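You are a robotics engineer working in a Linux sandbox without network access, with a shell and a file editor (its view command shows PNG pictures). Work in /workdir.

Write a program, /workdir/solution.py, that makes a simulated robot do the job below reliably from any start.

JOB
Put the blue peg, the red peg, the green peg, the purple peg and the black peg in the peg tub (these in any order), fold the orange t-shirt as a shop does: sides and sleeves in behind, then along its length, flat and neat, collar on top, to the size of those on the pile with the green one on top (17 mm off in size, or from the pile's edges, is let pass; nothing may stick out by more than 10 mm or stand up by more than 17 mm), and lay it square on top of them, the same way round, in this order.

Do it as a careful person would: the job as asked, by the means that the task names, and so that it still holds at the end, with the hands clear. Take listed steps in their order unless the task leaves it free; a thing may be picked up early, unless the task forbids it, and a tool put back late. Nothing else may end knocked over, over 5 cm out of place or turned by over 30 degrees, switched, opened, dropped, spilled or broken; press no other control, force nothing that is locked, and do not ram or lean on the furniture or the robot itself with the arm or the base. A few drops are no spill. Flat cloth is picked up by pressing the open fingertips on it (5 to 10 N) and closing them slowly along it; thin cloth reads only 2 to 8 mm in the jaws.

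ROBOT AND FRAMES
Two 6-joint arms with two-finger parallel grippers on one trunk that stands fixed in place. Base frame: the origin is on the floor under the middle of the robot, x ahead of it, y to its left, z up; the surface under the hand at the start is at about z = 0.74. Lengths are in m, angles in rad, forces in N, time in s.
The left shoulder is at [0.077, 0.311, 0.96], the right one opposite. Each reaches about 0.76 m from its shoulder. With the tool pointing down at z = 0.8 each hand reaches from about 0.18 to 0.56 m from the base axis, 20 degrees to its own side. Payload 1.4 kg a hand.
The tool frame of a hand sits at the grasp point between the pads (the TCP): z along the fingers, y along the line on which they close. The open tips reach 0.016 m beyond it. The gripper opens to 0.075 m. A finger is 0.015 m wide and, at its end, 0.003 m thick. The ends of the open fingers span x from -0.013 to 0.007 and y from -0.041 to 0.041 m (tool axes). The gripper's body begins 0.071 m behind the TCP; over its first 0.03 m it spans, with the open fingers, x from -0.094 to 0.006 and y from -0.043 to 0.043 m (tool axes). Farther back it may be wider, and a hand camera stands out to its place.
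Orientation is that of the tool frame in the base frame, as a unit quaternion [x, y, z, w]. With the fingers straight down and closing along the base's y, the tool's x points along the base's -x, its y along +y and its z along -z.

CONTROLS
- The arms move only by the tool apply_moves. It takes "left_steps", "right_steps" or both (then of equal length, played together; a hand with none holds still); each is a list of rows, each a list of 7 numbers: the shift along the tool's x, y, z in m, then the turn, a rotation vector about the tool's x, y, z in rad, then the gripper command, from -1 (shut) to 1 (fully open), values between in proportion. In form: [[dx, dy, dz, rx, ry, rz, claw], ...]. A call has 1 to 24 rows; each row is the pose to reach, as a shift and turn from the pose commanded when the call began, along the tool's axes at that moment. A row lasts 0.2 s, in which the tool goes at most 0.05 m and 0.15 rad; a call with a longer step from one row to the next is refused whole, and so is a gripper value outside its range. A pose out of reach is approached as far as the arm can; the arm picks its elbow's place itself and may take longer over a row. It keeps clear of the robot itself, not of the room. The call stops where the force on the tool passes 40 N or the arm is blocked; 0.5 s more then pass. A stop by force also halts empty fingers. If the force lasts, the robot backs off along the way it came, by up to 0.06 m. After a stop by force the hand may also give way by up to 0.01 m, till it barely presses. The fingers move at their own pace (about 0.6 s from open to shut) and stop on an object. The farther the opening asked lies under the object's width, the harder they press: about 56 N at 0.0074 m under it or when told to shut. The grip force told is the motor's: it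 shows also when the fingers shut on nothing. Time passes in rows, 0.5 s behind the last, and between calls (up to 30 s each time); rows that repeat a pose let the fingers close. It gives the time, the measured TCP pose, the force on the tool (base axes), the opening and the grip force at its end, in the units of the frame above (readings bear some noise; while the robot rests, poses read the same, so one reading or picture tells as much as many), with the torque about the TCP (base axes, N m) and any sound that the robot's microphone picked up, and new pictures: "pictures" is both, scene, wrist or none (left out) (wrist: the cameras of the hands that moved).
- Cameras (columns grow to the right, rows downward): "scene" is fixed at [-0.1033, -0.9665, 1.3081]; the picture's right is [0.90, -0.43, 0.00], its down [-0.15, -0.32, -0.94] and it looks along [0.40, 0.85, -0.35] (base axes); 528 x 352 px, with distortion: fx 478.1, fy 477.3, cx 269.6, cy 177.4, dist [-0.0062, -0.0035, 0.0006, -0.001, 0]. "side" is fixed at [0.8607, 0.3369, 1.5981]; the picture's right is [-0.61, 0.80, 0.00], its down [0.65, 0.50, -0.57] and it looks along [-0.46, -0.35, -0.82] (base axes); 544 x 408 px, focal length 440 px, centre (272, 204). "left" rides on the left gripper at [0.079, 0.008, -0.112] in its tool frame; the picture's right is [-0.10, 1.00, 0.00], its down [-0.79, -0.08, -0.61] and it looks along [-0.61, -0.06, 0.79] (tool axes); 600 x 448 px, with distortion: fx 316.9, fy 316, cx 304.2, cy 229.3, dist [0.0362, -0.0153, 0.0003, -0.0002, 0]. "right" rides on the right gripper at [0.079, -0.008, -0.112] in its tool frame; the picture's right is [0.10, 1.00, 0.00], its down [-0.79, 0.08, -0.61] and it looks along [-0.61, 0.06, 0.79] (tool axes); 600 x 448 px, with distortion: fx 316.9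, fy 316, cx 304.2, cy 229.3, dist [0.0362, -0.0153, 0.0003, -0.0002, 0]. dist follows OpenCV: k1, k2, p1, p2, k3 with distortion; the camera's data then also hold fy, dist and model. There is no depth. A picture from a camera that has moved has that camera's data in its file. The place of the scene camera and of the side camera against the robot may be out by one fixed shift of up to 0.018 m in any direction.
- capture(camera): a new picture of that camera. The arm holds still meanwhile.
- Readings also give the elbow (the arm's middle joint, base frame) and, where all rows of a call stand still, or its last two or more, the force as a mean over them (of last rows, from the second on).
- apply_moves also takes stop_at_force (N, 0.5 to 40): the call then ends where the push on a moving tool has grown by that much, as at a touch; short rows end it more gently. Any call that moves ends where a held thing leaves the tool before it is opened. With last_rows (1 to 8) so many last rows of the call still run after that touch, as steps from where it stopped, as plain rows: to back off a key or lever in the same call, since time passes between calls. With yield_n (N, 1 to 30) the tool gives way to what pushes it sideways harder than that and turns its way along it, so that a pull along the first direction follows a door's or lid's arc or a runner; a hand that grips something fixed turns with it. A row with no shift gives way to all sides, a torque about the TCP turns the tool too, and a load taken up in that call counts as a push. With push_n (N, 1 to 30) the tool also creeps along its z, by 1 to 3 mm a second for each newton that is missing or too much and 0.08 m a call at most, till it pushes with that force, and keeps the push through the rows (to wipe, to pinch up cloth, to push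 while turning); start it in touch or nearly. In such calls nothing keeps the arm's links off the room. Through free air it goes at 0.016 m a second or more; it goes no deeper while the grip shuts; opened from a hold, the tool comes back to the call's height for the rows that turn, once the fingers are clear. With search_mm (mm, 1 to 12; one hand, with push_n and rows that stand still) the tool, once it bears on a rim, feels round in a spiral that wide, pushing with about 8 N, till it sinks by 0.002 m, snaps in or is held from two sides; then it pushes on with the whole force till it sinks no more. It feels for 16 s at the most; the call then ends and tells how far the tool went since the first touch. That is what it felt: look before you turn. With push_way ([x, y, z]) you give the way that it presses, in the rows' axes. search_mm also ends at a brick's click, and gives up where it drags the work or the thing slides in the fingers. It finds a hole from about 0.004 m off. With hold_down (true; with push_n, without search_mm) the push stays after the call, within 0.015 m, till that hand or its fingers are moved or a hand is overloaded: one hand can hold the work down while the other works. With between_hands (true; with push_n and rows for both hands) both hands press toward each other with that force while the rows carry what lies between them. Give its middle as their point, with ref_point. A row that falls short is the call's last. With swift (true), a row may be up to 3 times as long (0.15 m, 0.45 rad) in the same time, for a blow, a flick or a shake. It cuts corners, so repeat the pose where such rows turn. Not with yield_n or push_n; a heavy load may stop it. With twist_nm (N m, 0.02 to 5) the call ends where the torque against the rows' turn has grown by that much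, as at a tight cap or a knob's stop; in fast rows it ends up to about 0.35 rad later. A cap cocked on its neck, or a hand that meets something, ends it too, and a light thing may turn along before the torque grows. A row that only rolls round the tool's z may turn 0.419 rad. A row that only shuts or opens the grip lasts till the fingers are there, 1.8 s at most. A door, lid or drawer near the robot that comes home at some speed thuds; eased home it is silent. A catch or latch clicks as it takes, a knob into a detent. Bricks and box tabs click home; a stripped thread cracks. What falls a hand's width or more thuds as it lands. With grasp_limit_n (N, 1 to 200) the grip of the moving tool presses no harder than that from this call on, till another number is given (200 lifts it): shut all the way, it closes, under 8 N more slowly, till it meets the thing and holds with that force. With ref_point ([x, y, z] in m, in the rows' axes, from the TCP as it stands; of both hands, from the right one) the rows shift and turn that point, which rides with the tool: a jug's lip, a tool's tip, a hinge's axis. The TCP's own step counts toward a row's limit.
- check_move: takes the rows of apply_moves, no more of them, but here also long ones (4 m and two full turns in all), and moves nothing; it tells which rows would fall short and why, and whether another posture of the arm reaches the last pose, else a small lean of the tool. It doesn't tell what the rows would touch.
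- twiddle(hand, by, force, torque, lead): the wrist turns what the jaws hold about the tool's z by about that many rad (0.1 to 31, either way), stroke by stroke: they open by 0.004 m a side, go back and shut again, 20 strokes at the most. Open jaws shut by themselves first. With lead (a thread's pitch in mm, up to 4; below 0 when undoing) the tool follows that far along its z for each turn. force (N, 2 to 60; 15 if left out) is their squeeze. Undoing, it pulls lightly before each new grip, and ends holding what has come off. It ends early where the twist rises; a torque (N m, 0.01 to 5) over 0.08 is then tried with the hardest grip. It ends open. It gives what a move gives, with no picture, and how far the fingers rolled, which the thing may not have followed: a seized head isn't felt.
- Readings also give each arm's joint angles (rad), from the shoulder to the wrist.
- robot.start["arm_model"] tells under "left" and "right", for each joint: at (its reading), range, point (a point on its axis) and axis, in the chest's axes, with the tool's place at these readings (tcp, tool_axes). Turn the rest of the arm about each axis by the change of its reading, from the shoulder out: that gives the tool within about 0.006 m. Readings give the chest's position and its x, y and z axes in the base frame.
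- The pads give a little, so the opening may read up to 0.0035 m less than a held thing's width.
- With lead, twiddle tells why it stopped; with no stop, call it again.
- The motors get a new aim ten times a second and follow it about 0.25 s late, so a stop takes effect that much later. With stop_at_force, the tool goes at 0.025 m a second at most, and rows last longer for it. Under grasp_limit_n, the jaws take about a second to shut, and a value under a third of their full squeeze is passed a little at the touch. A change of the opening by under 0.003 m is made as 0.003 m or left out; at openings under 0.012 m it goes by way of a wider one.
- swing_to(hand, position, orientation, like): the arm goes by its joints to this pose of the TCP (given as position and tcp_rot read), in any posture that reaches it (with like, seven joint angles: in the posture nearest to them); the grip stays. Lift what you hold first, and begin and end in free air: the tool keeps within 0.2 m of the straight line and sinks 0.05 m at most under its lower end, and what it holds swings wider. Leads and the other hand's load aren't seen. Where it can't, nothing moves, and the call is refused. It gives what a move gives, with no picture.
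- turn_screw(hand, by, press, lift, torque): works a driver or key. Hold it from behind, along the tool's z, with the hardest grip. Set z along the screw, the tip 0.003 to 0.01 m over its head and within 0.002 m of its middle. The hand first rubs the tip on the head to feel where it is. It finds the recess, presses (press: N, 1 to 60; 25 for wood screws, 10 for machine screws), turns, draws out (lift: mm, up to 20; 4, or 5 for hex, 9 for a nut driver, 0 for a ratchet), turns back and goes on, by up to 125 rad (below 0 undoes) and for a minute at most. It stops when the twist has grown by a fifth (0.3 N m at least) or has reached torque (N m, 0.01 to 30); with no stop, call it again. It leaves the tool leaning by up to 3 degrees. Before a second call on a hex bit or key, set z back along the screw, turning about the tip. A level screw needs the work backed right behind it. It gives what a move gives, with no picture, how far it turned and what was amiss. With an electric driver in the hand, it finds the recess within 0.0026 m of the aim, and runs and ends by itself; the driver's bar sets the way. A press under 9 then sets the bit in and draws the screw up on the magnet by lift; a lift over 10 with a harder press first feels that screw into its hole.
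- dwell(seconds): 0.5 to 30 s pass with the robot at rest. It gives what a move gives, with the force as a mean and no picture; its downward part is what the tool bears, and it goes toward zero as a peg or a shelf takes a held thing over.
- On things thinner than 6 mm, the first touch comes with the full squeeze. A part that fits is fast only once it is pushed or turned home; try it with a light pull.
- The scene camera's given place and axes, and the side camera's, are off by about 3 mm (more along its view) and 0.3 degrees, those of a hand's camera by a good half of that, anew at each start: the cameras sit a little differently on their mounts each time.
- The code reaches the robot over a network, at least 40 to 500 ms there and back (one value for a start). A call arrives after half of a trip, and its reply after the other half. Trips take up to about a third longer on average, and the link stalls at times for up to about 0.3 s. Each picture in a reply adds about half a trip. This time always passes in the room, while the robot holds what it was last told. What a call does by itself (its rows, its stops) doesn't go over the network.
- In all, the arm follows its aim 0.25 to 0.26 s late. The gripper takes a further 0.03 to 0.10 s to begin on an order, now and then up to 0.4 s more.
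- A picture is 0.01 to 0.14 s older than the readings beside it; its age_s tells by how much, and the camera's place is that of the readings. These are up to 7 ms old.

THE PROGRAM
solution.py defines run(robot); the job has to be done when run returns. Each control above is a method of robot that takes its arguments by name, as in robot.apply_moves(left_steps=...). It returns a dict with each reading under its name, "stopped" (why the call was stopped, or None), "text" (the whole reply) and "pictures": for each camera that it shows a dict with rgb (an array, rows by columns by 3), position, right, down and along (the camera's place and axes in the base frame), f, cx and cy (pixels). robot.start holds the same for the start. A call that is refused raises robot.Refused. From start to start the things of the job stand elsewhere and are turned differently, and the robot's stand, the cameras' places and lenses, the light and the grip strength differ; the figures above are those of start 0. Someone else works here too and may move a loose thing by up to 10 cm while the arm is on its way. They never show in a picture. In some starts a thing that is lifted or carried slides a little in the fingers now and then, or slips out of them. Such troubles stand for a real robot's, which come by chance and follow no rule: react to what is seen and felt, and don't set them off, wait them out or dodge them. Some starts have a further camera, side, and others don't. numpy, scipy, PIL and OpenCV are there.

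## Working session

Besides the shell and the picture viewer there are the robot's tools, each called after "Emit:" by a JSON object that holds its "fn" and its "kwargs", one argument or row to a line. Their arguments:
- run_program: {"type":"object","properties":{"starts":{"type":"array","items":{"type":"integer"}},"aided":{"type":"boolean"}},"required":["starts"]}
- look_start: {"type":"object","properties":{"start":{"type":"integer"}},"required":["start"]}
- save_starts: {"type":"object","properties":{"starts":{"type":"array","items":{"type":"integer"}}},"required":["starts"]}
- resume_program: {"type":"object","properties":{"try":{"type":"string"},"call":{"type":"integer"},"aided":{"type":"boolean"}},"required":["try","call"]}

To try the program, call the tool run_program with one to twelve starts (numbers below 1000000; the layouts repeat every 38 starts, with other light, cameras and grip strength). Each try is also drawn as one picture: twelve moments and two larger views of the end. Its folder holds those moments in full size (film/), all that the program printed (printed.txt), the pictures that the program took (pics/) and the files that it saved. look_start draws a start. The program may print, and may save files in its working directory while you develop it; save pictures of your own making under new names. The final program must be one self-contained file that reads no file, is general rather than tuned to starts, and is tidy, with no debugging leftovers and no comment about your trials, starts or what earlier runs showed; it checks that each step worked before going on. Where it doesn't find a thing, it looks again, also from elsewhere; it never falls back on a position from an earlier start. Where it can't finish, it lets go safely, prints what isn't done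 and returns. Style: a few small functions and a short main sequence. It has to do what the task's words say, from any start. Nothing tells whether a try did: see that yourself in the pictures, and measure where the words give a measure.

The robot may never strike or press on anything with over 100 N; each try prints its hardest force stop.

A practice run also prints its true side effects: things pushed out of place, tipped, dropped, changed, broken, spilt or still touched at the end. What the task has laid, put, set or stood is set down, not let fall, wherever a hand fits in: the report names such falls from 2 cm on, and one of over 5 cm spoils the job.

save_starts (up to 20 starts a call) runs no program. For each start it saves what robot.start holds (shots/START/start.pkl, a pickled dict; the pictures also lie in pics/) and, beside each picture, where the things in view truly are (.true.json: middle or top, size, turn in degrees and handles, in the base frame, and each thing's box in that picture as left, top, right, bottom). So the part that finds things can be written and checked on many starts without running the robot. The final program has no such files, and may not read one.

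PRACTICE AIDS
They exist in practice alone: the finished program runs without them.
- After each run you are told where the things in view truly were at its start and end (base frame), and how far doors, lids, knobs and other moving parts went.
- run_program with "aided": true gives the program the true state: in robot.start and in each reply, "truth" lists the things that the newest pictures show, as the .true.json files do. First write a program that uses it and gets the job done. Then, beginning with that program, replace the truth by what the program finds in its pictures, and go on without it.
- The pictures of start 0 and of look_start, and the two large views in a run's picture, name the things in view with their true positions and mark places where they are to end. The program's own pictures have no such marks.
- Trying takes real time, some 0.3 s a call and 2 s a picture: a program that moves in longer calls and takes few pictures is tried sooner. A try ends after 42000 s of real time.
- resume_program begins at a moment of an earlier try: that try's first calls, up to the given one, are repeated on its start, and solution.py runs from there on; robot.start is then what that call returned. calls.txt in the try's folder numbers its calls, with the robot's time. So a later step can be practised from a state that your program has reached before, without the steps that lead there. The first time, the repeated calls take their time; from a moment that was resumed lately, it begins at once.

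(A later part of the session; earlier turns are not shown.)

```bash
cd /workdir; sed -n 420,520p src/c_cloth.py; cat dev/x10.py dev/harness.py build.sh
```

```text
    hands = max((poses(*way, side) for side in (0, 9, -9) for way in ((0, 45), (np.pi, -30))), key=len)
    note(rig, "push", start, "to", path[len(hands) - 2], "of", len(path), len(hands) - 1, "aside", aside, "slip", slip)
    if len(hands) < 3:
        return start
    rig.go(arm, *hands[0], OPEN)
    rig.settle(arm, within=0.003)
    for p, R in hands[1:]:
        arm.line(p, R, pace=0.015)
    arm.stay()
    rig.play()
    note(rig, "pushed", arm=arm, snap=True)
    arm.line(p - 0.03 * heading(path[len(hands) - 2, 2]) + 0.01 * UP)
    rig.play()
    return path[len(hands) - 2] - [0, 0, quarter]


def push_back(rig, see, pile, home):
    """Pushes the pile back to where it lay."""
    for attempt in range(5):
        pile = see(pile)
        way = local(pile, home)
        note(rig, "home", way, np.degrees(pile[2] - home[2]))
        if np.linalg.norm(way) < 0.02 + 0.003 * attempt or max(way[0], -way[1]) < 0.012:
            break
        pile = push(rig, pile, home)
    return pile


def work_places(rig, edge):
    """Poses side by side for the folded shirt, turned round, and for the pile, in which both hands reach them."""
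    def cost(p):
        room = box_distance(at(p, TABLE)[None], *rig.obstacles["tub"])[0]
        return p[0] - p[1] + 5 * max(0.16 - room, 0) + 5 * max(rig.right.span(p) - 0.46, 0)

    x, y = min(np.array(list(product(max(edge + 0.1, 0.335) + np.arange(0, 0.06, 0.01), np.arange(-0.2, 0.01, 0.01)))), key=cost)
    return np.array([x, y, np.pi]), np.array([max(edge + 0.105, 0.385), y - 0.225, 0.0])


def pile_offset(rig, arm, pile):
    """How far from where it is expected a hand finds its near corner of the pile."""
    p = placed(pile, (-0.09, arm.side * 0.07), PILE_TOP + 0.035)
    rig.go(arm, p, stance(arm, p, pile[2] - arm.side * np.pi / 2, arm.side * 15, 25, 25), OPEN)
    pic = rig.look(arm)
    points = local(pile, pic.ground(max(pic.blobs("green", 1500), key=len, default=[]), TABLE + 0.03))
    u = median(points[(np.abs(arm.side * points[:, 1] - 0.06) < 0.015) & (points[:, 0] < -0.07), 0])
    offset = np.array([u + 0.108, arm.side * (edge_at(points, -0.06, arm.side) - 0.09)])
    note(rig, "probe", arm.name, offset)
    if np.linalg.norm(offset) > 0.03:
        raise Failed("the pile has moved")
    return placed((0, 0, pile[2]), offset, 0)


def lay_on_pile(rig, packet, pile):
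    """Lifts the folded shirt by its fold and lays it on the pile, collar end first."""
    offsets = {arm: pile_offset(rig, arm, pile) for arm in (rig.left, rig.right)}

    def take():
        pose, size, outline = see_packet(rig, packet, TABLE)
        hold = Hold(rig, pose, outline, P["fold_gap"])
        hold.lift(pose, hold.u + 0.003, TABLE + 0.05, 30)
        return pose, size[0] / 2, hold

    packet, half, hold = retry(take)
    hang = half - hold.u + 0.005
    top = PILE_TOP + hang + 0.03
    hold.carry(packet, (-0.02, top, 90))
    hold.offsets = offsets
    far = next(u for u in half + np.arange(0.04, -0.2, -0.02) if hold.reaches(pile, u, top, 80))
    note(rig, "far", far - half)
    hold.carry(pile, (far, top, 80), (far - 0.01, top - 0.055, 75))
    hold.carry(pile, (half - 0.07, PILE_TOP + 0.6 * hang, 50), (hold.u + 0.03, PILE_TOP + 0.05, 20), (hold.u, PILE_TOP + P["down"], 0))
    rig.settle(*rig.arms, within=0.003)
    for arm in rig.arms:
        note(rig, "down", arm=arm)
    let_go(rig, rig.arms, -heading(pile[2]), 0.025, P["sweep"])


def stack(rig, packet, edge):
    """Brings the pile within reach of both hands, lays the folded shirt over onto it, and pushes it back."""
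    turned, near = work_places(rig, edge)
    packet = move_to(rig, lambda guess: see_packet(rig, guess, TABLE)[0], see_packet(rig, packet, TABLE)[0], turned, TABLE + 0.015, P["skew"])
    home = pile = find_pile(rig, [rig.obstacles["pile"][0]])
    see = lambda guess: find_pile(rig, [guess, home])
    try:
        pile = move_to(rig, see, pile, near, PILE_TOP, 0.25)
        save(rig, "near", packet=packet, pile=pile, home=home)
        lay_on_pile(rig, packet, pile)
        packet, size, _ = see_packet(rig, pile, PILE_TOP)
        note(rig, "LAID", local(pile, packet), np.degrees(packet[2] - pile[2]), size)
        save(rig, "laid", packet=packet, pile=pile, home=home)
        see = lambda guess: see_packet(rig, guess, PILE_TOP)[0]
    finally:
        put_down(rig)
        rig.park(rig.left)
        push_back(rig, see, pile, home)

ORDER = [1, 35, 21, 33, 11, 34, 27, 0, 17, 24, 10, 25]
def experiment(robot):
    say(time.ctime())
    if start_no() >= 1000: return
    P.update(fold_gap=0.042); say(P)
    rig = Rig(robot)
    rig.park(rig.left)
    shirt = find_shirt(rig)
    try:
        clear_pegs(rig, shirt)
    except Failed as e:
        say('PEGS FAILED', e); put_down(rig); rig.park(rig.left)
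    say('pegs done', '#%d' % robot.n)
    packet, edge = fold_shirt(rig, shirt); save(rig, 'packet', packet=packet, edge=edge)
    stack(rig, packet, edge)
    rig.park(rig.right)
    say('FINISHED')


# ---------------------------------------------------------------- development harness
import os, pickle, time, traceback
np.set_printoptions(precision=4, suppress=True, linewidth=200)
T0 = time.time()
def say(*a):
    with open('dev.txt', 'a') as f:
        print('[%5.1f|%4.0f]' % (Spy.t, time.time() - T0), *[round(float(x), 4) if isinstance(x, (float, np.floating)) else x for x in a], file=f)
class Spy:
    t = 0.0
    def __init__(s, robot):
        Spy.me = s; s.r = robot; s.start = robot.start; s.Refused = robot.Refused; s.n = 0; s.log = []; s.truth = robot.start.get('truth'); s.last = robot.start
    def __getattr__(s, name):
        f = getattr(s.r, name)
        def call(**kw):
            r = f(**kw); s.n += 1
            Spy.t = r.get('t', Spy.t); s.truth = r.get('truth', s.truth)
            if 'left_opening' in r: s.last = r
            if r.get('stopped'): say('STOPPED', s.n, r['stopped'][:90])
            elif 'out of reach' in r.get('text', ''): say('SHORT', s.n, r['text'].split('as the arm can:')[-1].split('\n')[0][:100])
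            s.log.append((name, dict(kw), {k: v for k, v in r.items() if k != 'pictures'}))
            return r
        return call
def start_no():
    import re
    m = re.search(r'start(\d+)', os.getcwd()); return int(m.group(1)) if m else 0
SNAP = [0]
def ortho(pic, z=0.745, x=(0.12, 0.84), y=(-0.9, 0.15), res=0.0015):
    X, Y = np.meshgrid(np.arange(x[1], x[0], -res), np.arange(y[1], y[0], -res), indexing='ij')
    G = np.stack([X, Y, np.full(X.shape, z)], -1)
    return np.nan_to_num(np.dstack([pic.sample(pic.colour[..., k], G) for k in (2, 1, 0)]) * 215).clip(0, 255).astype(np.uint8)
def keep(im, tag):
    SNAP[0] += 1; cv2.imwrite('s%02d_%s.jpg' % (SNAP[0], tag), im, [1, 93])
def note(rig, tag, *a, arm=None, snap=False, pics=(), truth=None):
    r = Spy.me
    for t in (r.truth or []) if truth else []:
        if truth + ' t-shirt' in t['name']: a += ('TRUE', t['centre'][:2], t.get('yaw', ''))
    if arm:
        p, R = arm.pose(); g, G = arm.goal(); h = arm.name
        a += ('err', ((p - g) * 1000).round(1), 'tilt %.0f' % np.degrees(np.arccos(-R[2, 2])), 'Fz', r.last[h + '_contact_force'][2], 'open', arm.opening, 'grip', r.last[h + '_gripper_force'])
    if pics and r.truth:
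        a += tuple('top %.3f' % t['top_z'] for t in r.truth if 'orange' in t['name'])
    say('#%d' % r.n, tag, *a)
    if snap: keep(r.capture(camera=arm.name)['pictures'][arm.name]['rgb'][..., ::-1], tag)
    for p in pics: keep((p.colour[..., ::-1] * 215).clip(0, 255).astype(np.uint8), tag)
def run(robot):
    spy = Spy(robot)
    try:
        experiment(spy)
    except Exception:
        say([l for l in traceback.format_exc().split('\n') if l.startswith('Failed')], traceback.format_exc()[-700:]); print(traceback.format_exc()[-200:])
    finally:
        pickle.dump((robot.start, spy.log), open('log.pkl', 'wb'))
def save(rig, tag, **kw):
    """State for a later resume."""
    arms = {a.name: {k: v for k, v in a.__dict__.items() if k != 'obstacles'} for a in rig.arms}
    pickle.dump((rig.robot.n, arms, rig.obstacles, kw), open(tag + '.pkl', 'wb')); say('saved', tag, 'call', rig.robot.n)
def restore(robot, run, tag):
    n, arms, obstacles, kw = pickle.load(open('/workdir/runs/%s/%s.pkl' % (run, tag), 'rb'))
    rig = Rig.__new__(Rig); rig.robot, rig.obstacles, rig.arms = robot, obstacles, []
    for name in ('left', 'right'):
        a = Arm.__new__(Arm); a.__dict__.update(arms[name]); a.obstacles = obstacles; rig.arms.append(a)
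    rig.left, rig.right = rig.arms; robot.n = n
    robot.last = [r for _, _, r in pickle.load(open('/workdir/runs/%s/log.pkl' % run, 'rb'))[1][:n] if 'left_opening' in r][-1]
    return rig, kw
cat src/a_arm.py src/b_see.py src/c_pegs.py $2 dev/harness.py dev/$1.py > solution.py
```

```bash
cd /workdir; cat src/b_see.py
```

```text
# ---------------------------------------------------------------- seeing

def table_colour(rgb, known=None):
    """The colour of the bright plain surfaces in a picture, or the known one if it shows few of them."""
    pixels = rgb[::3, ::3].reshape(-1, 3).astype(np.float32) + 1
    plain = pixels[(pixels.min(1) > 0.66 * pixels.max(1)) & (pixels.mean(1) > (60 if known is None else 0.6 * known.mean()))]
    if known is not None and len(plain) < 0.1 * len(pixels):
        return known
    return np.median(plain[plain.sum(1) > 0.85 * np.percentile(plain.sum(1), 90)], 0)


class Picture:
    """A picture of a hand camera. Its place follows the arm's calibration."""

    def __init__(self, data, arm):
        self.arm, self.q = arm, arm.q
        self.colour = cv2.GaussianBlur(data["rgb"].astype(np.float32), (0, 0), 0.8) / table_colour(data["rgb"], arm.white)
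        self.K = np.array([[data["f"], 0, data["cx"]], [0, data.get("fy", data["f"]), data["cy"]], [0, 0, 1.0]])
        self.dist = np.array(data.get("dist", np.zeros(5)), float)
        tip, R = arm.chain(self.q)[:2]
        self.mount = R.T @ (data["position"] - tip), R.T @ np.array([data["right"], data["down"], data["along"]]).T

    def place(self):
        tip, R = self.arm.corrected(self.q)[:2]
        return tip + R @ (self.mount[0] + self.arm.errors[6:9]), R @ rot(self.arm.errors[9:12]) @ self.mount[1]

    def rays(self, pixels):
        if not len(pixels):
            return np.zeros((0, 3))
        flat = cv2.undistortPoints(np.asarray(pixels, float).reshape(-1, 1, 2), self.K, self.dist)[:, 0]
        rays = np.c_[flat, np.ones(len(flat))]
        return rays / np.linalg.norm(rays, axis=1, keepdims=True)

    def ground(self, pixels, z):
        """Where the pixels' rays meet the height z."""
        c, R = self.place()
        d = self.rays(pixels) @ R.T
        return c + d * ((z - c[2]) / np.minimum(d[:, 2], -1e-3))[:, None]

    def sample(self, image, points):
        """An image's values at a grid of base points; NaN where these are not seen."""
        c, R = self.place()
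        seen = (points - c) @ R
        flat = seen[..., :2] / np.maximum(seen[..., 2:], 1e-4)
        r2 = np.minimum((flat ** 2).sum(-1, keepdims=True), 3)
        xy = flat * (1 + self.dist[0] * r2 + self.dist[1] * r2 ** 2) * self.K.diagonal()[:2] + self.K[:2, 2]
        xy = np.clip(xy, -9, 2000).astype(np.float32)
        return cv2.remap(np.where(self.hidden, np.nan, image).astype(np.float32), xy[..., 0], xy[..., 1],
                         cv2.INTER_LINEAR, borderValue=np.nan)

    @cached_property
    def dark(self):
        _, saturation, value = self.hsv
        return (value < 0.2) | ((value < 0.38) & (saturation < 0.45))

    @cached_property
    def hidden(self):
        """The robot's own dark parts, with what they mirror between them, and the picture's border."""
        labels = cv2.connectedComponents(self.dark.astype(np.uint8))[1]
        own = np.isin(labels, labels[-1][labels[-1] > 0]).astype(np.uint8)
        own = cv2.morphologyEx(own, cv2.MORPH_CLOSE, np.ones((1, 85)))
        own[[0, -1]] = own[:, [0, -1]] = 1
        return cv2.dilate(own, np.ones((7, 7))) > 0

    @cached_property
    def hsv(self):
        return np.moveaxis(cv2.cvtColor(self.colour, cv2.COLOR_RGB2HSV), -1, 0)

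    def mask(self, name):
        hue, saturation, value = self.hsv
        if name == "black":
            found = self.dark & (saturation < 0.6) & ~self.hidden
        else:
            middle, reach, least = HUES[name]
            found = (np.abs(wrap(hue - middle, 360)) < reach) & (saturation > least) & (saturation * value > 0.09)
        return cv2.morphologyEx(found.astype(np.uint8), cv2.MORPH_OPEN, np.ones((3, 3)))

    def blobs(self, name, least=100):
        """For each patch of a colour, the pixels of its outline that are seen steeply and not hidden."""
        found, across = [], np.arange(-4, 5.01, 0.5)
        for c in cv2.findContours(self.mask(name), cv2.RETR_EXTERNAL, cv2.CHAIN_APPROX_NONE)[0]:
            if cv2.contourArea(c) < least:
                continue
            t = (np.roll(c, -3, 0) - np.roll(c, 3, 0))[:, 0]
            keep = ~self.hidden[c[:, 0, 1], c[:, 0, 0]] & t.any(1)
            keep &= (self.rays(c[:, 0]) @ self.place()[1].T)[:, 2] < -0.4
            if keep.sum() < 12:
                continue
            c, n = c[keep, 0], (np.c_[-t[:, 1], t[:, 0]] / np.linalg.norm(t + 1e-6, axis=1, keepdims=True))[keep]
            xy = (c[:, None] + n[:, None] * across[:, None]).astype(np.float32)
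            v = cv2.remap(self.colour, xy[..., 0], xy[..., 1], cv2.INTER_LINEAR, borderMode=cv2.BORDER_REPLICATE)
            if name != "black":
                v = v - v.mean(2, keepdims=True)
            step = v[:, :1] - v[:, -1:]
            share = np.clip(((v - v[:, -1:]) * step).sum(2) / ((step ** 2).sum(2) + 1e-6), 0, 1)
            found.append(c + n * (across[0] - 0.25 + 0.5 * share.sum(1, keepdims=True)))
        return found

    @cached_property
    def cloth(self):
        """The outline of the orange shirt, as pixels."""
        return np.vstack([np.zeros((0, 2))] + self.blobs("orange", 1500))


HUES = {"orange": (23, 11, 0.5), "yellow": (52, 14, 0.5), "green": (135, 45, 0.2),
        "red": (355, 14, 0.5), "blue": (215, 28, 0.4), "purple": (280, 32, 0.3)}


CORNERS = np.array([[0.5, 0.5], [0.5, -0.5], [-0.5, -0.5], [-0.5, 0.5]])
PEG, TUB, RIM = np.array([0.076, 0.022]), np.array([0.123, 0.123]), TABLE + 0.06


def hull(pixels):
    """Those of an outline's pixels that lie on its convex hull."""
    return pixels[nearest_side(pixels, cv2.convexHull(pixels.astype(np.float32))[:, 0])[1] < 1.5]


def fit_box(pic, pixels, heights, size=None):
    """Pose (x, y, yaw along its length) and size of a box that fills an outline between some heights."""
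    layers = np.array([pic.ground(pixels, z)[:, :2] for z in heights])
    (x, y), sides, turn = cv2.minAreaRect((layers.mean(0) * 1000).astype(np.float32))
    guess = np.array([x / 1000, y / 1000, rad(turn + 90 * (sides[0] < sides[1])), max(sides) / 1000, min(sides) / 1000])

    def misfit(v):
        return (np.abs(local(v, layers)) - (v[3:] if size is None else np.array(size)) / 2).max(2).min(0)

    best = guess
    for scale in (0.006, 0.0015):
        best = least_squares(lambda v: np.r_[misfit(v), (v - guess) * [0.05, 0.05, 0, 0.05, 0.05]], best, loss="cauchy", f_scale=scale,
                             x_scale=[1, 1, 10, 1, 1]).x
    return best[:3], best[3:], np.median(np.abs(misfit(best)))


# The shirt's outline as it lies open: distance from the hem, and from the middle line.
HALF = np.array([[0.0, 0.166], [0.267, 0.166], [0.2505, 0.2045], [0.3444, 0.2615], [0.4028, 0.1653],
                 [0.4424, 0.0674], [0.4536, 0.0543], [0.4428, 0.0311], [0.439, 0.0]])
OUTLINE = np.vstack([HALF, HALF[-2::-1] * [1, -1]])
CLOTH = TABLE + 0.002


def match_shirt(pics):
    """The rough pose (middle of the hem, heading to the collar) of the open shirt, and how well it fits."""
    cell = 0.005
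    grid = np.stack(np.meshgrid(np.arange(-0.1, 1.2, cell), np.arange(-1.0, 0.6, cell), [CLOTH], indexing="ij"), -1)[:, :, 0]
    seen = np.sign(np.nansum([p.sample(2.0 * p.mask("orange") - 1, grid) for p in pics], 0)).astype(np.float32)
    best = 0, None
    for yaw in rad(np.arange(-40, 41, 4)):
        inside = np.zeros((160, 160), np.uint8)
        cv2.fillPoly(inside, [np.int32(placed((0.2, 0.4, yaw), OUTLINE)[:, 1::-1] / cell)], 1)
        template = 2.0 * inside - cv2.dilate(inside, np.ones((17, 17)))
        _, score, _, (col, row) = cv2.minMaxLoc(cv2.matchTemplate(seen, template.astype(np.float32), cv2.TM_CCORR))
        if score / np.abs(template).sum() > best[0]:
            best = score / np.abs(template).sum(), np.r_[grid[row, col, :2] + [0.2, 0.4], yaw]
    return best[::-1]


def nearest_side(points, polygon):
    """For each point, the index of the nearest side of a polygon and the distance to it."""
    d = np.roll(polygon, -1, 0) - polygon
    t = np.clip(((points[:, None] - polygon) * d).sum(2) / (d * d).sum(1), 0, 1)
    gap = np.linalg.norm(points[:, None] - polygon - t[..., None] * d, axis=2)
    return gap.argmin(1), gap.min(1)


def calibrate(arm, pics, shirt):
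    """Fits an arm's errors and the open shirt's pose to the outlines in that arm's pictures."""
    spread = np.r_[rad([1.0, 0.8, 1.3, 2.5, 2.0, 2.5]), [0.002] * 3, rad([0.3] * 3), [0.003] * 3]

    def misfit(x, views):
        arm.correct(x[3:])
        corners, out = placed(x[:3], OUTLINE, CLOTH), []
        for pic, rays, sides in views:
            c, R = pic.place()
            n = np.cross(corners - c, np.roll(corners, -1, 0) - c)
            out.append(pic.K[0, 0] * ((n / np.linalg.norm(n, axis=1, keepdims=True))[sides] * (rays @ R.T)).sum(1))
        return np.concatenate(out)

    def cost(x, views, scale):
        e = misfit(x, views)
        return np.r_[0.3 * e / (1 + (e / scale) ** 2) ** 0.3, (x[:3] - shirt) / 0.1, x[3:] / spread]

    x = np.r_[shirt, arm.errors]
    for scale in (20, 8, 3, 1.5, 1.5):
        views = []
        for pic in pics:
            points = local(x[:3], pic.ground(pic.cloth[::6], CLOTH))
            sides, gap = nearest_side(points, OUTLINE)
            views.append((pic, pic.rays(pic.cloth[::6][gap < 0.06]), sides[gap < 0.06]))
        if sum(len(v[1]) for v in views) < 30:
            raise Failed("too little of the shirt is seen")
        x = least_squares(cost, x, args=(views, scale), x_scale=0.01, max_nfev=6).x
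    return x[:3], np.median(np.abs(misfit(x, views)))


def align(known, points, pose, step=0.04):
    """The pose near a guess at which a known part of the shirt's outline lies on the seen points."""
    if min(len(known), len(points)) < 30:
        raise Failed("too little of the shirt is seen")
    tree, middle = cKDTree(points[:, :2]), known.mean(0)
    known, best = known[::len(known) // 200 + 1] - middle, np.r_[placed(pose, middle)[:2], pose[2]]
    moves = np.array(list(product((0, -1, 1, -2, 2), repeat=3))) * [1, 1, 2.5]
    while step > 0.0005:
        best = min(best + step * moves, key=lambda x: np.minimum(tree.query(placed(x, known)[:, :2])[0], step + 0.006).mean())
        step /= 2
    return np.r_[placed(best, -middle)[:2], best[2]]


def frame_round(points, yaw):
    """The pose of the box with a given heading that encloses an outline, and the box's size."""
    low, high = np.percentile(local((0, 0, yaw), points), [1, 99], axis=0)
    return np.r_[placed((0, 0, yaw), (low + high) / 2)[:2], yaw], high - low


def median(values):
    if len(values) < 3:
        raise Failed("an edge of the shirt is not where it should be")
    return np.median(values)


def edge_at(outline, u, side):
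    """How far from the middle line an outline lies on one side, about u along it."""
    v = side * outline[np.abs(outline[:, 0] - u) < 0.025, 1]
    return median(v[v > 0.04])


def table_edge(pic, shirt):
    """The x up to which the table is seen to go on in front of the hem."""
    x = shirt[0] - np.arange(0.015, 0.2, 0.002)
    grid = np.stack(np.meshgrid(x, shirt[1] + np.arange(-0.08, 0.08, 0.005), [TABLE]), -1)[:, :, 0]
    light = np.nan_to_num(pic.sample(pic.colour.mean(2), grid))
    ends = np.abs(light[:, 4:] - light[:, :-4]) > 0.07 * light[:, :-4]
    ends[:, -1] = True
    return np.median(x[ends.argmax(1)[light[:, 0] > 0]]) if light[:, 0].any() else x[0]


def see_pile(pic):
    """Pose (middle, heading to the collar) of the green shirt, or None; its print lies away from the collar."""
    for pixels in sorted(pic.blobs("green", 1500), key=len, reverse=True):
        pose, size, error = fit_box(pic, pixels, TABLE + np.array([0.028, 0.036]))
        spots = np.stack(np.meshgrid(np.linspace(-0.4, 0.4, 60) * size[0], np.linspace(-0.35, 0.35, 30) * size[1]), -1)
        printed = pic.sample(pic.colour[..., 0] > 0.6, placed(pose, spots, TABLE + 0.04)) > 0.5
        if np.abs(size - [0.207, 0.176]).max() < 0.022 and error < 0.004 and printed.any():
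            return frame_round(pic.ground(pixels, TABLE + 0.032), wrap(pose[2] + np.pi * (spots[printed, 0].mean() > 0)))[0]
    return None


def see_peg(pic, colour):
    """Pose (middle, heading along it) of a peg that lies on the table, or None."""
    found = []
    for pixels in pic.blobs(colour, 120):
        if np.ptp(pic.ground(pixels, TABLE), axis=0).max() < 0.13:
            pose, size, error = fit_box(pic, hull(pixels), TABLE + np.array([0.002, 0.008, 0.015]))
            around = pic.sample(pic.hsv[2], placed(pose, CORNERS[None] * (PEG + 0.03)))
            if (np.abs(size - PEG) < [0.016, 0.011]).all() and pose[0] > 0.13 and (around > 0.4).sum() > 1 + (colour == "black"):
                found.append((np.abs(size - PEG).sum() + error, pose))
    return min(found, key=lambda f: f[0])[1] if found else None


def see_tub(pic):
    """Pose of the yellow tub, or None."""
    patches = [b for b in pic.blobs("yellow", 300) if np.ptp(pic.ground(b, RIM), axis=0).max() > 0.04]
    if patches:
        pixels = np.vstack(patches)[::2]
        pose, _, error = fit_box(pic, pixels, np.linspace(TABLE + 0.004, RIM, 7), TUB)
        if error < 0.003 and np.ptp(local(pose, pic.ground(pixels, RIM)), axis=0).min() > 0.09:
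            return pose
    return None
```

```bash
cd /workdir; cat src/c_pegs.py; cat dev/v.py; cat dev/h7.py; cat dev/fk.sh; ls runs | tail -30
```

```text
# ---------------------------------------------------------------- finding the things

def find_shirt(rig):
    """The pose of the open shirt; its outline also serves to calibrate both arms."""
    pics = []
    for place, yaw in (((0.42, -0.25), 90), ((0.45, -0.25), -70), ((0.45, 0.0), 70), ((0.55, -0.5), -90)):
        pics.append(rig.overlook(rig.right, place, 0.4, rad(yaw)))
        shirt, score = match_shirt(pics)
        if score > 0.55 and len(pics) > 1:
            break
    if score < 0.45:
        raise Failed("the orange t-shirt was not found")
    rig.obstacles["beyond the table"] = (0.5, shirt[1] + 1.22, 0), (2.0, 1.0), 2.0
    views = {rig.right: ((0.0, -0.12, 0.3, -80), (0.32, -0.22, 0.23, -10), (0.36, 0.15, 0.28, 30), (0.03, 0.12, 0.24, 50)),
             rig.left: ((0.22, 0.05, 0.4, -90), (0.03, 0.14, 0.23, -60), (0.32, 0.2, 0.24, -40), (0.25, 0.15, 0.35, 20),
                        (0.03, 0.1, 0.3, -130))}
    for arm in (rig.right, rig.left):
        pics = [pic for pic in pics if pic.arm is arm]
        pics += [rig.overlook(arm, placed(shirt, (u, v)), height, rad(yaw)) for u, v, height, yaw in views[arm]]
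        fitted, error = calibrate(arm, pics, shirt)
        note(rig, "found", arm.name, fitted, "err", error, "offs", np.degrees(arm.errors[:6]), arm.errors[6:9], arm.errors[12:])
        shirt = fitted if arm is rig.right else shirt
        rig.park(arm)
    return shirt


def search(rig, arm, name, see, places):
    """Looks over one place after another, and then again from another side, till a thing is seen."""
    for yaw, place in product((90, -30), places):
        found = see(rig.overlook(arm, place, 0.4, rad(yaw) * np.sign(arm.bearing(place) + 0.3)))
        if found is not None:
            return found
    raise Failed(f"the {name} was not found")


# ---------------------------------------------------------------- the pegs

COLOURS = ["blue", "red", "green", "purple", "black"]
SLOTS = [(-0.02, 0), (0.02, 0), (-0.015, 1), (0.015, 1), (0.0, 2)]      # off the tub's middle, and the layer
LEFT = [(0.08, 0.35), (0.3, 0.36), (0.08, 0.5), (0.08, 0.15), (0.33, 0.52), (0.33, 0.15)]     # places to search, from the hem


def cheapest(options, fits, what):
    """The cheapest of some (cost, position, orientation) that fits."""
    for _, p, R in sorted(options, key=lambda o: o[0]):
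        if fits(p, R):
            return p, R
    raise Failed(f"{what} is out of reach")


def mouth(p, R):
    """The place over the tub's rim from which the hand goes down to p."""
    return at(p, RIM + 0.02) - 0.008 * at(R[:, 2], 0)


def tub_pose(arm, tub, slot, axis=None):
    """The hand's pose for setting a peg, whose axis in the hand is given, down in a slot of the tub."""
    fingers = np.array([[x, y * (0.016 + 0.28 * s), -s] for s in np.arange(0, 0.09, 0.01) for x in (0.009, -0.01 - 0.9 * s) for y in (-1, 1)])
    options, out = [], arm.bearing(tub)
    for turn, tilt in product(rad(np.arange(-40, 41, 10)), rad(np.arange(0, 56, 5))):
        R = pointing(out + turn, tilt)
        slant = 0.0 if axis is None else abs(R[2] @ axis)
        ends = np.outer([-1, 1], R[:, 0] * PEG[0] / 2 / np.linalg.norm(R[:2, 0]))
        for along, share, lift in product((0, 0.007, 0.014), (1, 0.7), (0, 0.008, 0.016, 0.03)):
            p = placed((*tub[:2], out + turn), (along, share * slot[0]), TABLE + 0.009 + 0.015 * slot[1] + slant * PEG[0] / 2 + lift)
            low = p + fingers @ R.T
            room = 0.058 - np.abs(local(tub, np.vstack([low[low[:, 2] < RIM], p + ends, mouth(p, R) + ends]))).max()
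            if room > 0.003:
                options.append((lift + 0.03 * slant + 0.01 * abs(tilt - 0.3) + 0.005 * abs(turn) + 0.02 * (1 - share)
                                + 3 * max(0.013 - room, 0), p, R))
    return cheapest(options, lambda p, R: arm.reaches(p, R) and arm.reaches(mouth(p, R), R), "the tub")


def peg_pose(arm, peg, tilt):
    """The hand's pose for taking a peg across its width, with about the given tilt."""
    options = [(abs(t - tilt) + 2 * abs(side) + 0.1 * abs(wrap(yaw - arm.bearing(peg))), at(peg, TABLE + 0.006 + 0.005 * abs(t)), pointing(yaw, t, side))
               for yaw, t, side in product((peg[2], peg[2] + np.pi), rad(np.arange(-35, 41, 5)), rad(np.arange(-30, 31, 10)))]
    return cheapest(options, lambda p, R: arm.reaches(p, R) and arm.reaches(p + 0.024 * UP, R), "a peg")


def take_peg(rig, arm, colour, peg, tilt):
    """Takes a peg after a close look; gives its axis in the hand, or None if it is not held."""
    for _ in range(3):
        R = peg_pose(arm, peg, tilt)[1]
        before, peg = peg, see_peg(rig.overlook(arm, peg, 0.235, angle(-R[:, 0])), colour)
        note(rig, colour, before, peg)
        if peg is None:
            return None
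        if np.linalg.norm(peg[:2] - before[:2]) < 0.02:
            break
    p, R = peg_pose(arm, peg, tilt)
    rig.go(arm, p + 0.024 * UP, R, 0.046)
    rig.settle(arm, within=0.003)
    arm.line(p, pace=0.008).stay().stay(4, gap=0.0)
    rig.play()
    note(rig, "grip", arm=arm)
    arm.line(arm.goal()[0] + 0.025 * UP).line(arm.above(*arm.goal()))
    rig.play()
    return R.T @ heading(peg[2]) if 0.01 < arm.opening < 0.03 else None


def see_tub_again(rig, arm, tub, places):
    """The tub's pose from close by."""
    for _ in range(3):
        before, tub = tub, see_tub(rig.overlook(arm, tub, 0.27, arm.bearing(tub)))
        note(rig, "tub", before, tub, arm=arm)
        if tub is None:
            tub = search(rig, arm, "peg tub", see_tub, [before, *places])
        rig.obstacles["tub"] = tub, TUB, RIM
        if np.linalg.norm(tub[:2] - before[:2]) < 0.025:
            break
    return tub


def put_peg(rig, arm, slot, axis, places):
    """Sets the held peg down in the tub; tells whether it stayed in the hand till then."""
    for attempt in range(3):
        tub = see_tub_again(rig, arm, rig.obstacles["tub"][0], places)
        p, R = tub_pose(arm, tub, (slot[0] / (1 + attempt), slot[1]), axis)
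        if arm.opening < 0.01:
            return False
        arm.swing(arm.above(p, R), R).line(mouth(p, R))
        if rig.settle(arm, within=0.003):
            arm.line(p, pace=0.012).stay()
            rig.play()
        note(rig, "down", p, arm=arm)
        held, inside = arm.opening > 0.01, np.linalg.norm(arm.pose()[0] - p) < 0.022 + 0.008 * attempt
        if inside:
            arm.stay(3, gap=max(arm.opening, 0.015) + 0.009)
        arm.line(mouth(p, R), R, pace=0.02).line(arm.above(p, R))
        rig.play()
        if inside:
            return held
    raise Failed("a peg could not be lowered into the tub")


def clear_pegs(rig, shirt):
    """Puts every peg that lies on the table in the tub."""
    arm, places = rig.left, placed(shirt, LEFT)
    rig.obstacles["tub"] = search(rig, arm, "peg tub", see_tub, places[1:]), TUB, RIM
    left, known, tries = set(COLOURS), {}, dict.fromkeys(COLOURS, 0)

    def see_pegs(pic):
        eye = pic.place()[0]
        for colour, peg in ((colour, see_peg(pic, colour)) for colour in COLOURS):
            if peg is not None:
                sight = at(peg, TABLE) + np.outer([0, 0.02, 0.04], eye - at(peg, TABLE)) / (eye[2] - TABLE)
                if box_distance(sight, *rig.obstacles["tub"]).min() > 0.003:
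                    known[colour] = peg
        return known or None

    while left:
        if not known:
            search(rig, arm, " and the ".join(f"{colour} peg" for colour in left), see_pegs, places)
        left |= set(known)
        tub, slot = rig.obstacles["tub"][0], SLOTS[-len(left)]
        colour = min(known, key=lambda c: (tries[c], np.linalg.norm(known[c][:2] - tub[:2])))
        tries[colour] += 1
        if tries[colour] > 5:
            raise Failed(f"not in the tub: {', '.join(left)}")
        axis = take_peg(rig, arm, colour, known.pop(colour), np.arccos(-tub_pose(arm, tub, slot)[1][2, 2]) / tries[colour])
        if axis is not None and put_peg(rig, arm, slot, axis, places):
            left.remove(colour)
        arm.gap = OPEN
        if not left:
            see_pegs(rig.overlook(arm, tub, 0.4, -np.pi / 2))
            left = set(known)
    rig.park(arm)
"""Helpers: load a run with its calibration; ortho views."""
import re
exec(open('/workdir/src/a_arm.py').read()+open('/workdir/src/b_see.py').read())
exec(open('/workdir/dev/ld.py').read())
class Run:
    def __init__(s,name):
        s.d=glob.glob('/workdir/runs/'+name)[-1]; s.name=s.d.split('/')[-1].replace('start','')
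        s.st,s.arms,s.pics,s.log=load_run(s.d); s.txt=open(s.d+'/dev.txt').read()
        f=glob.glob(s.d+'/strip.pkl')+glob.glob(s.d+'/found.pkl')
        if f:
            A=pickle.load(open(f[0],'rb'))[1]
            for h,a in s.arms.items(): a.errors,a.shift=A[h]['errors'],A[h]['shift']
    def lines(s,tag):
        out=[]
        for l in s.txt.split('\n'):
            m=re.match(r'\[.*?\] #(\d+) '+tag+r'\b(.*)',l)
            if m: out.append((int(m.group(1)),[float(x) for x in re.findall(r'-?\d+\.\d*(?:e-?\d+)?',m.group(2))]))
        return out
    def pic(s,call,hand='right'):
        return [p for p in s.pics if p.call<=call and p.arm.name==hand][-1]
    def truth(s,call,name):
        for _,_,r in s.log[:call][::-1]:
            for t in r.get('truth') or []:
                if name in t['name']: return t
def view(pic,pose,z,half=(0.16,0.14),res=0.001,box=None):
    U,V=np.meshgrid(np.arange(half[0],-half[0],-res),np.arange(half[1],-half[1],-res),indexing='ij')
    Gd=placed(pose,np.stack([U,V],-1),z); hid=pic.hidden; pic.__dict__['hidden']=np.zeros_like(hid)
    im=np.nan_to_num(np.dstack([pic.sample(pic.colour[...,k],Gd) for k in (2,1,0)])*215).clip(0,255).astype(np.uint8); pic.__dict__['hidden']=hid
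    if box is not None:
        for g,col in ((0,(255,0,0)),(0.01,(0,0,255))):
            cv2.rectangle(im,(int((half[1]-box[1]/2-g)/res),int((half[0]-box[0]/2-g)/res)),(int((half[1]+box[1]/2+g)/res),int((half[0]+box[0]/2+g)/res)),col,1)
    return im
exec(open('/workdir/dev/v.py').read())
ST=np.array([-0.085,-0.06,0.05,0.08])
def edges(pts,side):
    out=[]
    for u in ST:
        v=side*pts[np.abs(pts[:,0]-u)<0.012,1]; v=v[(v>0.05)&(v<0.14)]
        out.append(np.median(v) if len(v) else np.nan)
    return np.array(out)
def ang(O):
    m=(edges(O,1)-edges(O,-1))/2; k=np.isfinite(m); return np.degrees(np.polyfit(ST[k],m[k],1)[0]) if k.sum()>1 else np.nan
def fold(O):
    f=O[(O[:,0]<-0.08)&(np.abs(O[:,1])<0.065)]; return -np.degrees(np.polyfit(f[:,1],f[:,0],1)[0])
rows=[]
for d in sorted(glob.glob('/workdir/runs/'+sys.argv[1])):
    r=Run(d.split('/')[-1])
    if not r.lines('LAID'): continue
    c,l=r.lines('LAID')[0]; pc=r.lines('probe')[0][0]; pile=np.array([v for k,v in r.lines('pile') if k<c][-1][:3])
    g=[v for k,v in r.lines('grip (?:right|left)') if pc<k<c][-2:]; kc,pk=[(k,v) for k,v in r.lines('packet') if pc<k<c-8][-1]
    o=r.pic(c); O=local(pile,o.ground(o.cloth,0.794)); b=r.pic(kc); B=local(pk[:3],b.ground(b.cloth,0.752))
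    pr={h:r.lines('probe '+h)[-1][1] for h in('right','left')}
    sh=[v for k,v in r.lines('shut') if pc<k<c][-2:]; to=[v for k,v in r.lines('touch') if pc<k<c][-2:]; dn=[v for k,v in r.lines('down') if pc<k<c][-2:]
    sp=abs(g[0][1]-g[1][1]); D=lambda a,b:np.degrees((a-b)/sp)
    low,high=np.percentile(O,[0.5,99.5],axis=0)
    rows.append([ang(O),fold(O),ang(B),fold(B),D(g[0][0],g[1][0]),D(g[0][2],g[1][2]),D(pr['right'][0],pr['left'][0]),D(to[0][0],to[1][0])/1e3,D(sh[0][0],sh[1][0])/1e3,D(dn[1][0],dn[0][0])/1e3,sh[0][-2]*1e3,sh[1][-2]*1e3,np.degrees(pile[2]),np.degrees(wrap(pk[2]-np.pi))])
    print(r.name[4:].ljust(4),np.round(rows[-1],1),'over',(np.r_[-low-[.1145,.0945],high-[.1145,.0945]]*1e3).round(),'w',((edges(O,1)+edges(O,-1))*1e3).round(),r.truth(c,'orange')['top_z'])
print('laid side, laid fold | before side, fold | grip, hover, probe, touch, shut, down | openR openL | pile packet   over: near right far left')
R=np.array(rows); print(np.nanmean(R,0).round(1)); print(np.nanstd(R,0).round(1)); k=np.isfinite(R).all(1); print(np.corrcoef(R[k].T)[:2].round(2))
python3 dev/fake.py "$@" >/dev/null; for n in "$@"; do echo $n $(tail -n 2 /tmp/fake_start$n/dev.txt | cut -c1-130 | tr '\n' ' '); done
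013_start33
013_start34
013_start35
014_start35
015_start340
016_start38
016_start39
016_start48
016_start49
016_start55
016_start59
016_start62
016_start63
016_start65
016_start71
016_start72
016_start73
017_start100
017_start101
017_start103
017_start109
017_start110
017_start111
017_start76
017_start77
017_start86
017_start87
017_start93
017_start97
018_start1000
```

```bash
cd /workdir; tail -n 22 runs/017_start76/dev.txt | cut -c1-220; for n in 109 93 87; do echo == $n; sed -n '/LAID/,$p' runs/017_start$n/dev.txt | cut -c1-220; done
```

```text
[411.4|4298] #241 dragged [0.001  0.0131 0.0026] err [ -1.  -13.   -2.5] tilt 2 Fz 6.1 open 0.0748 grip 0.0
[414.6|4363] #244 packet [ 0.3415 -0.0209  3.1758] [0.2269 0.1834] fit [0.2179 0.1796] 0.0007 TRUE [0.348, -0.02]  top 0.782
[423.5|4387] #249 pile [ 0.5437 -0.6874 -0.1918] TRUE [0.549, -0.685] -103.0
[433.2|4412] #255 touch err [-3.9  1.4  6.1] tilt 24 Fz 3.8 open 0.0748 grip 0.0
[442.8|4458] #257 dragged [-0.0049 -0.0004 -0.0049] err [5.  0.4 5. ] tilt 1 Fz 0.4 open 0.0748 grip 0.1
[474.1|4544] []  line 1366, in experiment
    stack(rig, packet, edge)
    ~~~~~^^^^^^^^^^^^^^^^^^^
  File "solution.py", line 1284, in stack
    push_back(rig, see, pile, home)
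    ~~~~~~~~~^^^^^^^^^^^^^^^^^^^^^^
  File "solution.py", line 1209, in push_back
    pile = see(pile)
  File "solution.py", line 1272, in <lambda>
    see = lambda guess: find_pile(rig, [guess, home])
                        ~~~~~~~~~^^^^^^^^^^^^^^^^^^^^
  File "solution.py", line 1134, in find_pile
    pile = search(rig, rig.right, "pile with the green t-shirt", see_pile, places)
  File "solution.py", line 635, in search
    raise Failed(f"the {name} was not found")
<run_path>.Failed: the pile with the green t-shirt was not found

== 109
[479.2|5805] #284 LAID [-0.0021 -0.0008] 0.349 [0.2193 0.189 ]
[479.2|5805] saved laid call 284
[480.1|5808] #286 packet [ 0.3992 -0.3271  0.0909] [0.2196 0.1905] fit [0.1996 0.1693] 0.001 TRUE [0.394, -0.325]  top 0.820
[480.1|5808] #286 home [-0.0138 -0.4385] 18.2093
[480.1|5808] #286 push [ 0.3992 -0.3271  0.0909] to [ 0.417  -0.6265 -1.7977] of 26 26 aside -0.0016 slip 0.1454
[497.7|6030] #293 pushed err [-3.7  2.6  1.2] tilt 30 Fz 3.1 open 0.0746 grip 0.3
[507.6|6063] #298 packet [ 0.3829 -0.623  -0.2395] [0.2226 0.177 ] fit [0.2044 0.1728] 0.0015 TRUE [0.372, -0.619]  top 0.820
[508.5|6066] #300 packet [ 0.3811 -0.6339 -0.2248] [0.2248 0.1957] fit [0.2054 0.1922] 0.0044 TRUE [0.372, -0.619]  top 0.820
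[508.5|6066] #300 home [ 0.0723 -0.118 ] 0.1193
[508.5|6066] #300 push [ 0.3811 -0.6339 -0.2248] to [ 0.4246 -0.7709 -1.6156] of 13 13 aside -0.0595 slip 0.45
[517.4|6157] #304 pushed err [ 0.5  4.3 -0.9] tilt 45 Fz 2.8 open 0.0749 grip 0.1
[521.5|6178] #308 packet [ 0.3714 -0.7614 -0.0531] [0.2239 0.1888] fit [0.2081 0.1765] 0.0019 TRUE [0.36, -0.764]  top 0.820
[522.6|6182] #310 packet [ 0.3701 -0.7768 -0.0637] [0.2264 0.1911] fit [0.2111 0.1939] 0.0044 TRUE [0.36, -0.764]  top 0.820
[522.6|6182] #310 home [0.0543 0.0153] 9.3515
[522.6|6182] #310 push [ 0.3701 -0.7768 -0.0637] to [ 0.4287 -0.7642 -0.0888] of 6 6 aside -0.0303 slip 0.2929
[530.0|6223] #313 pushed err [-68.4 -10.6  -2.5] tilt 37 Fz 9.0 open 0.0749 grip 0.1
[535.2|6279] #317 packet [ 0.387  -0.7692 -0.0879] [0.2242 0.1873] fit [0.2108 0.1788] 0.0022 TRUE [0.379, -0.764]  top 0.819
[536.1|6282] #319 packet [ 0.3847 -0.7816 -0.074 ] [0.2247 0.2022] fit [0.2078 0.1946] 0.004 TRUE [0.379, -0.764]  top 0.819
[536.1|6282] #319 home [0.0393 0.0196] 8.7566
[536.1|6282] #319 push [ 0.3847 -0.7816 -0.074 ] to [ 0.4291 -0.7634 -0.0269] of 5 5 aside -0.0395 slip 0.4403
[544.8|6302] #324 pushed err [-65.4 -12.4  -1.1] tilt 37 Fz 7.4 open 0.0749 grip 0.1
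[550.0|6323] #328 packet [ 0.3852 -0.7677 -0.0882] [0.2232 0.1871] fit [0.211  0.1784] 0.0022 TRUE [0.379, -0.764]  top 0.819
[551.1|6327] #330 packet [ 0.3899 -0.7844 -0.0778] [0.2269 0.2057] fit [0.2103 0.1967] 0.0038 TRUE [0.379, -0.764]  top 0.819
[551.1|6327] #330 home [0.0337 0.0221] 8.5428
[551.1|6327] #330 push [ 0.3899 -0.7844 -0.0778] to [ 0.4232 -0.7708 -0.0328] of 4 4 aside -0.0395 slip 0.45
[558.1|6341] #333 pushed err [-61.7  -5.6  -3.8] tilt 38 Fz 7.0 open 0.0749 grip 0.1
[562.8|6353] FINISHED
== 93
[591.2|6121] #308 LAID [0.005  0.0018] 0.2223 [0.2257 0.2087]
[591.2|6121] saved laid call 308
[592.5|6125] #310 packet [ 0.3997 -0.2303 -0.1344] [0.2261 0.2087] fit [0.2109 0.1775] 0.0024 TRUE [0.398, -0.23]  top 0.817
[592.5|6125] #310 home [ 0.1545 -0.4575] 4.6903
[592.5|6125] #310 push [ 0.3997 -0.2303 -0.1344] to [ 0.4567 -0.5248 -1.6795] of 26 26 aside -0.0304 slip 0.3015
[609.1|6295] #314 pushed err [-3.7  3.3 -7.8] tilt 29 Fz -1.0 open 0.075 grip 0.0
[619.1|6324] #319 packet [ 0.3705 -0.51   -0.2121] [0.2249 0.2042] fit [0.2112 0.1817] 0.0025 TRUE [0.37, -0.512]  top 0.816
[620.9|6329] #321 packet [ 0.3704 -0.5171 -0.1807] [0.2234 0.2093] fit [0.2083 0.1773] 0.0021 TRUE [0.37, -0.512]  top 0.816
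[620.9|6329] #321 home [ 0.1528 -0.1625] 2.0375
[620.9|6329] #321 push [ 0.3704 -0.5171 -0.1807] to [ 0.4452 -0.7065 -1.5871] of 18 18 aside -0.0548 slip 0.45
[630.8|6420] #324 pushed err [ 5.   0.3 -0.9] tilt 46 Fz 2.2 open 0.075 grip 0.1
[635.3|6463] #328 packet [ 0.3886 -0.6959 -0.0095] [0.2216 0.1983] fit [0.2052 0.1766] 0.0023 TRUE [0.389, -0.697]  top 0.816
[636.6|6467] #330 packet [ 0.386  -0.6998  0.0238] [0.2216 0.1941] fit [0.2017 0.1744] 0.0055 TRUE [0.389, -0.697]  top 0.816
[636.6|6467] #330 home [ 0.1053 -0.0071] 13.7574
[636.6|6467] #330 push [ 0.386  -0.6998  0.0238] to [ 0.4939 -0.7045 -0.1112] of 10 10 aside 0.0144 slip -0.0077
[645.9|6528] #333 pushed err [-67.7  -8.6  -4.6] tilt 34 Fz 22.1 open 0.0744 grip 0.0
[651.5|6565] #337 packet [ 0.4482 -0.6922 -0.1339] [0.2186 0.1988] fit [0.2021 0.1776] 0.0021 TRUE [0.45, -0.697]  top 0.816
[653.0|6570] #339 packet [ 0.4474 -0.7026 -0.0856] [0.2207 0.2038] fit [0.1994 0.1988] 0.0053 TRUE [0.45, -0.697]  top 0.816
[653.0|6570] #339 home [0.0441 0.002 ] 7.487
[653.0|6570] #339 push [ 0.4474 -0.7026 -0.0856] to [ 0.4954 -0.7045 -0.1456] of 5 5 aside 0.0042 slip 0.0679
[661.0|6609] #342 pushed err [-1.   1.5 -0.5] tilt 45 Fz 1.0 open 0.075 grip 0.1
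[666.8|6629] #346 packet [ 0.5022 -0.7051 -0.0754] [0.2164 0.209 ] fit [0.1966 0.1734] 0.0049 TRUE [0.505, -0.7]  top 0.816
[666.8|6629] #346 home [-0.0107 -0.0001] 8.0735
[671.5|6637] FINISHED
== 87
[631.5|6157] #330 LAID [0.0116 0.0041] -2.8229 [0.2281 0.2102]
[631.5|6157] saved laid call 330
[632.7|6161] #332 packet [ 0.4041 -0.2341 -0.3027] [0.2282 0.2122] fit [0.2129 0.1805] 0.0019 TRUE [0.4, -0.235]  top 0.815
[632.7|6161] #332 home [ 0.3108 -0.4858] -2.5079
[632.7|6161] #332 push [ 0.4041 -0.2341 -0.3027] to [ 0.476  -0.5127 -1.6298] of 26 -1 aside -0.049 slip 0.3969
[634.0|6165] #334 packet [ 0.4062 -0.2302 -0.3032] [0.2277 0.209 ] fit [0.2133 0.1812] 0.0019 TRUE [0.4, -0.235]  top 0.815
[634.0|6165] #334 home [ 0.3101 -0.49  ] -2.531
[634.0|6165] #334 push [ 0.4062 -0.2302 -0.3032] to [ 0.477  -0.5092 -1.6298] of 26 -1 aside -0.0486 slip 0.3929
[635.1|6169] #336 packet [ 0.4064 -0.2293 -0.3005] [0.2281 0.2064] fit [0.2133 0.1811] 0.0019 TRUE [0.4, -0.235]  top 0.815
[635.1|6169] #336 home [ 0.3089 -0.4918] -2.3791
[635.1|6169] #336 push [ 0.4064 -0.2293 -0.3005] to [ 0.4772 -0.5082 -1.6298] of 26 -1 aside -0.0483 slip 0.3911
[636.3|6173] #338 packet [ 0.4068 -0.2291 -0.3007] [0.2284 0.2061] fit [0.2134 0.1807] 0.0018 TRUE [0.4, -0.235]  top 0.815
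[636.3|6173] #338 home [ 0.3087 -0.492 ] -2.3917
[636.3|6173] #338 push [ 0.4068 -0.2291 -0.3007] to [ 0.4774 -0.5081 -1.6298] of 26 -1 aside -0.0482 slip 0.3907
[637.5|6177] #340 packet [ 0.4062 -0.2292 -0.3012] [0.228  0.2059] fit [0.2133 0.1811] 0.0018 TRUE [0.4, -0.235]  top 0.815
[637.5|6177] #340 home [ 0.3094 -0.4916] -2.4183
[637.5|6177] #340 push [ 0.4062 -0.2292 -0.3012] to [ 0.477  -0.5081 -1.6298] of 26 -1 aside -0.0483 slip 0.3916
[641.9|6187] FINISHED
```

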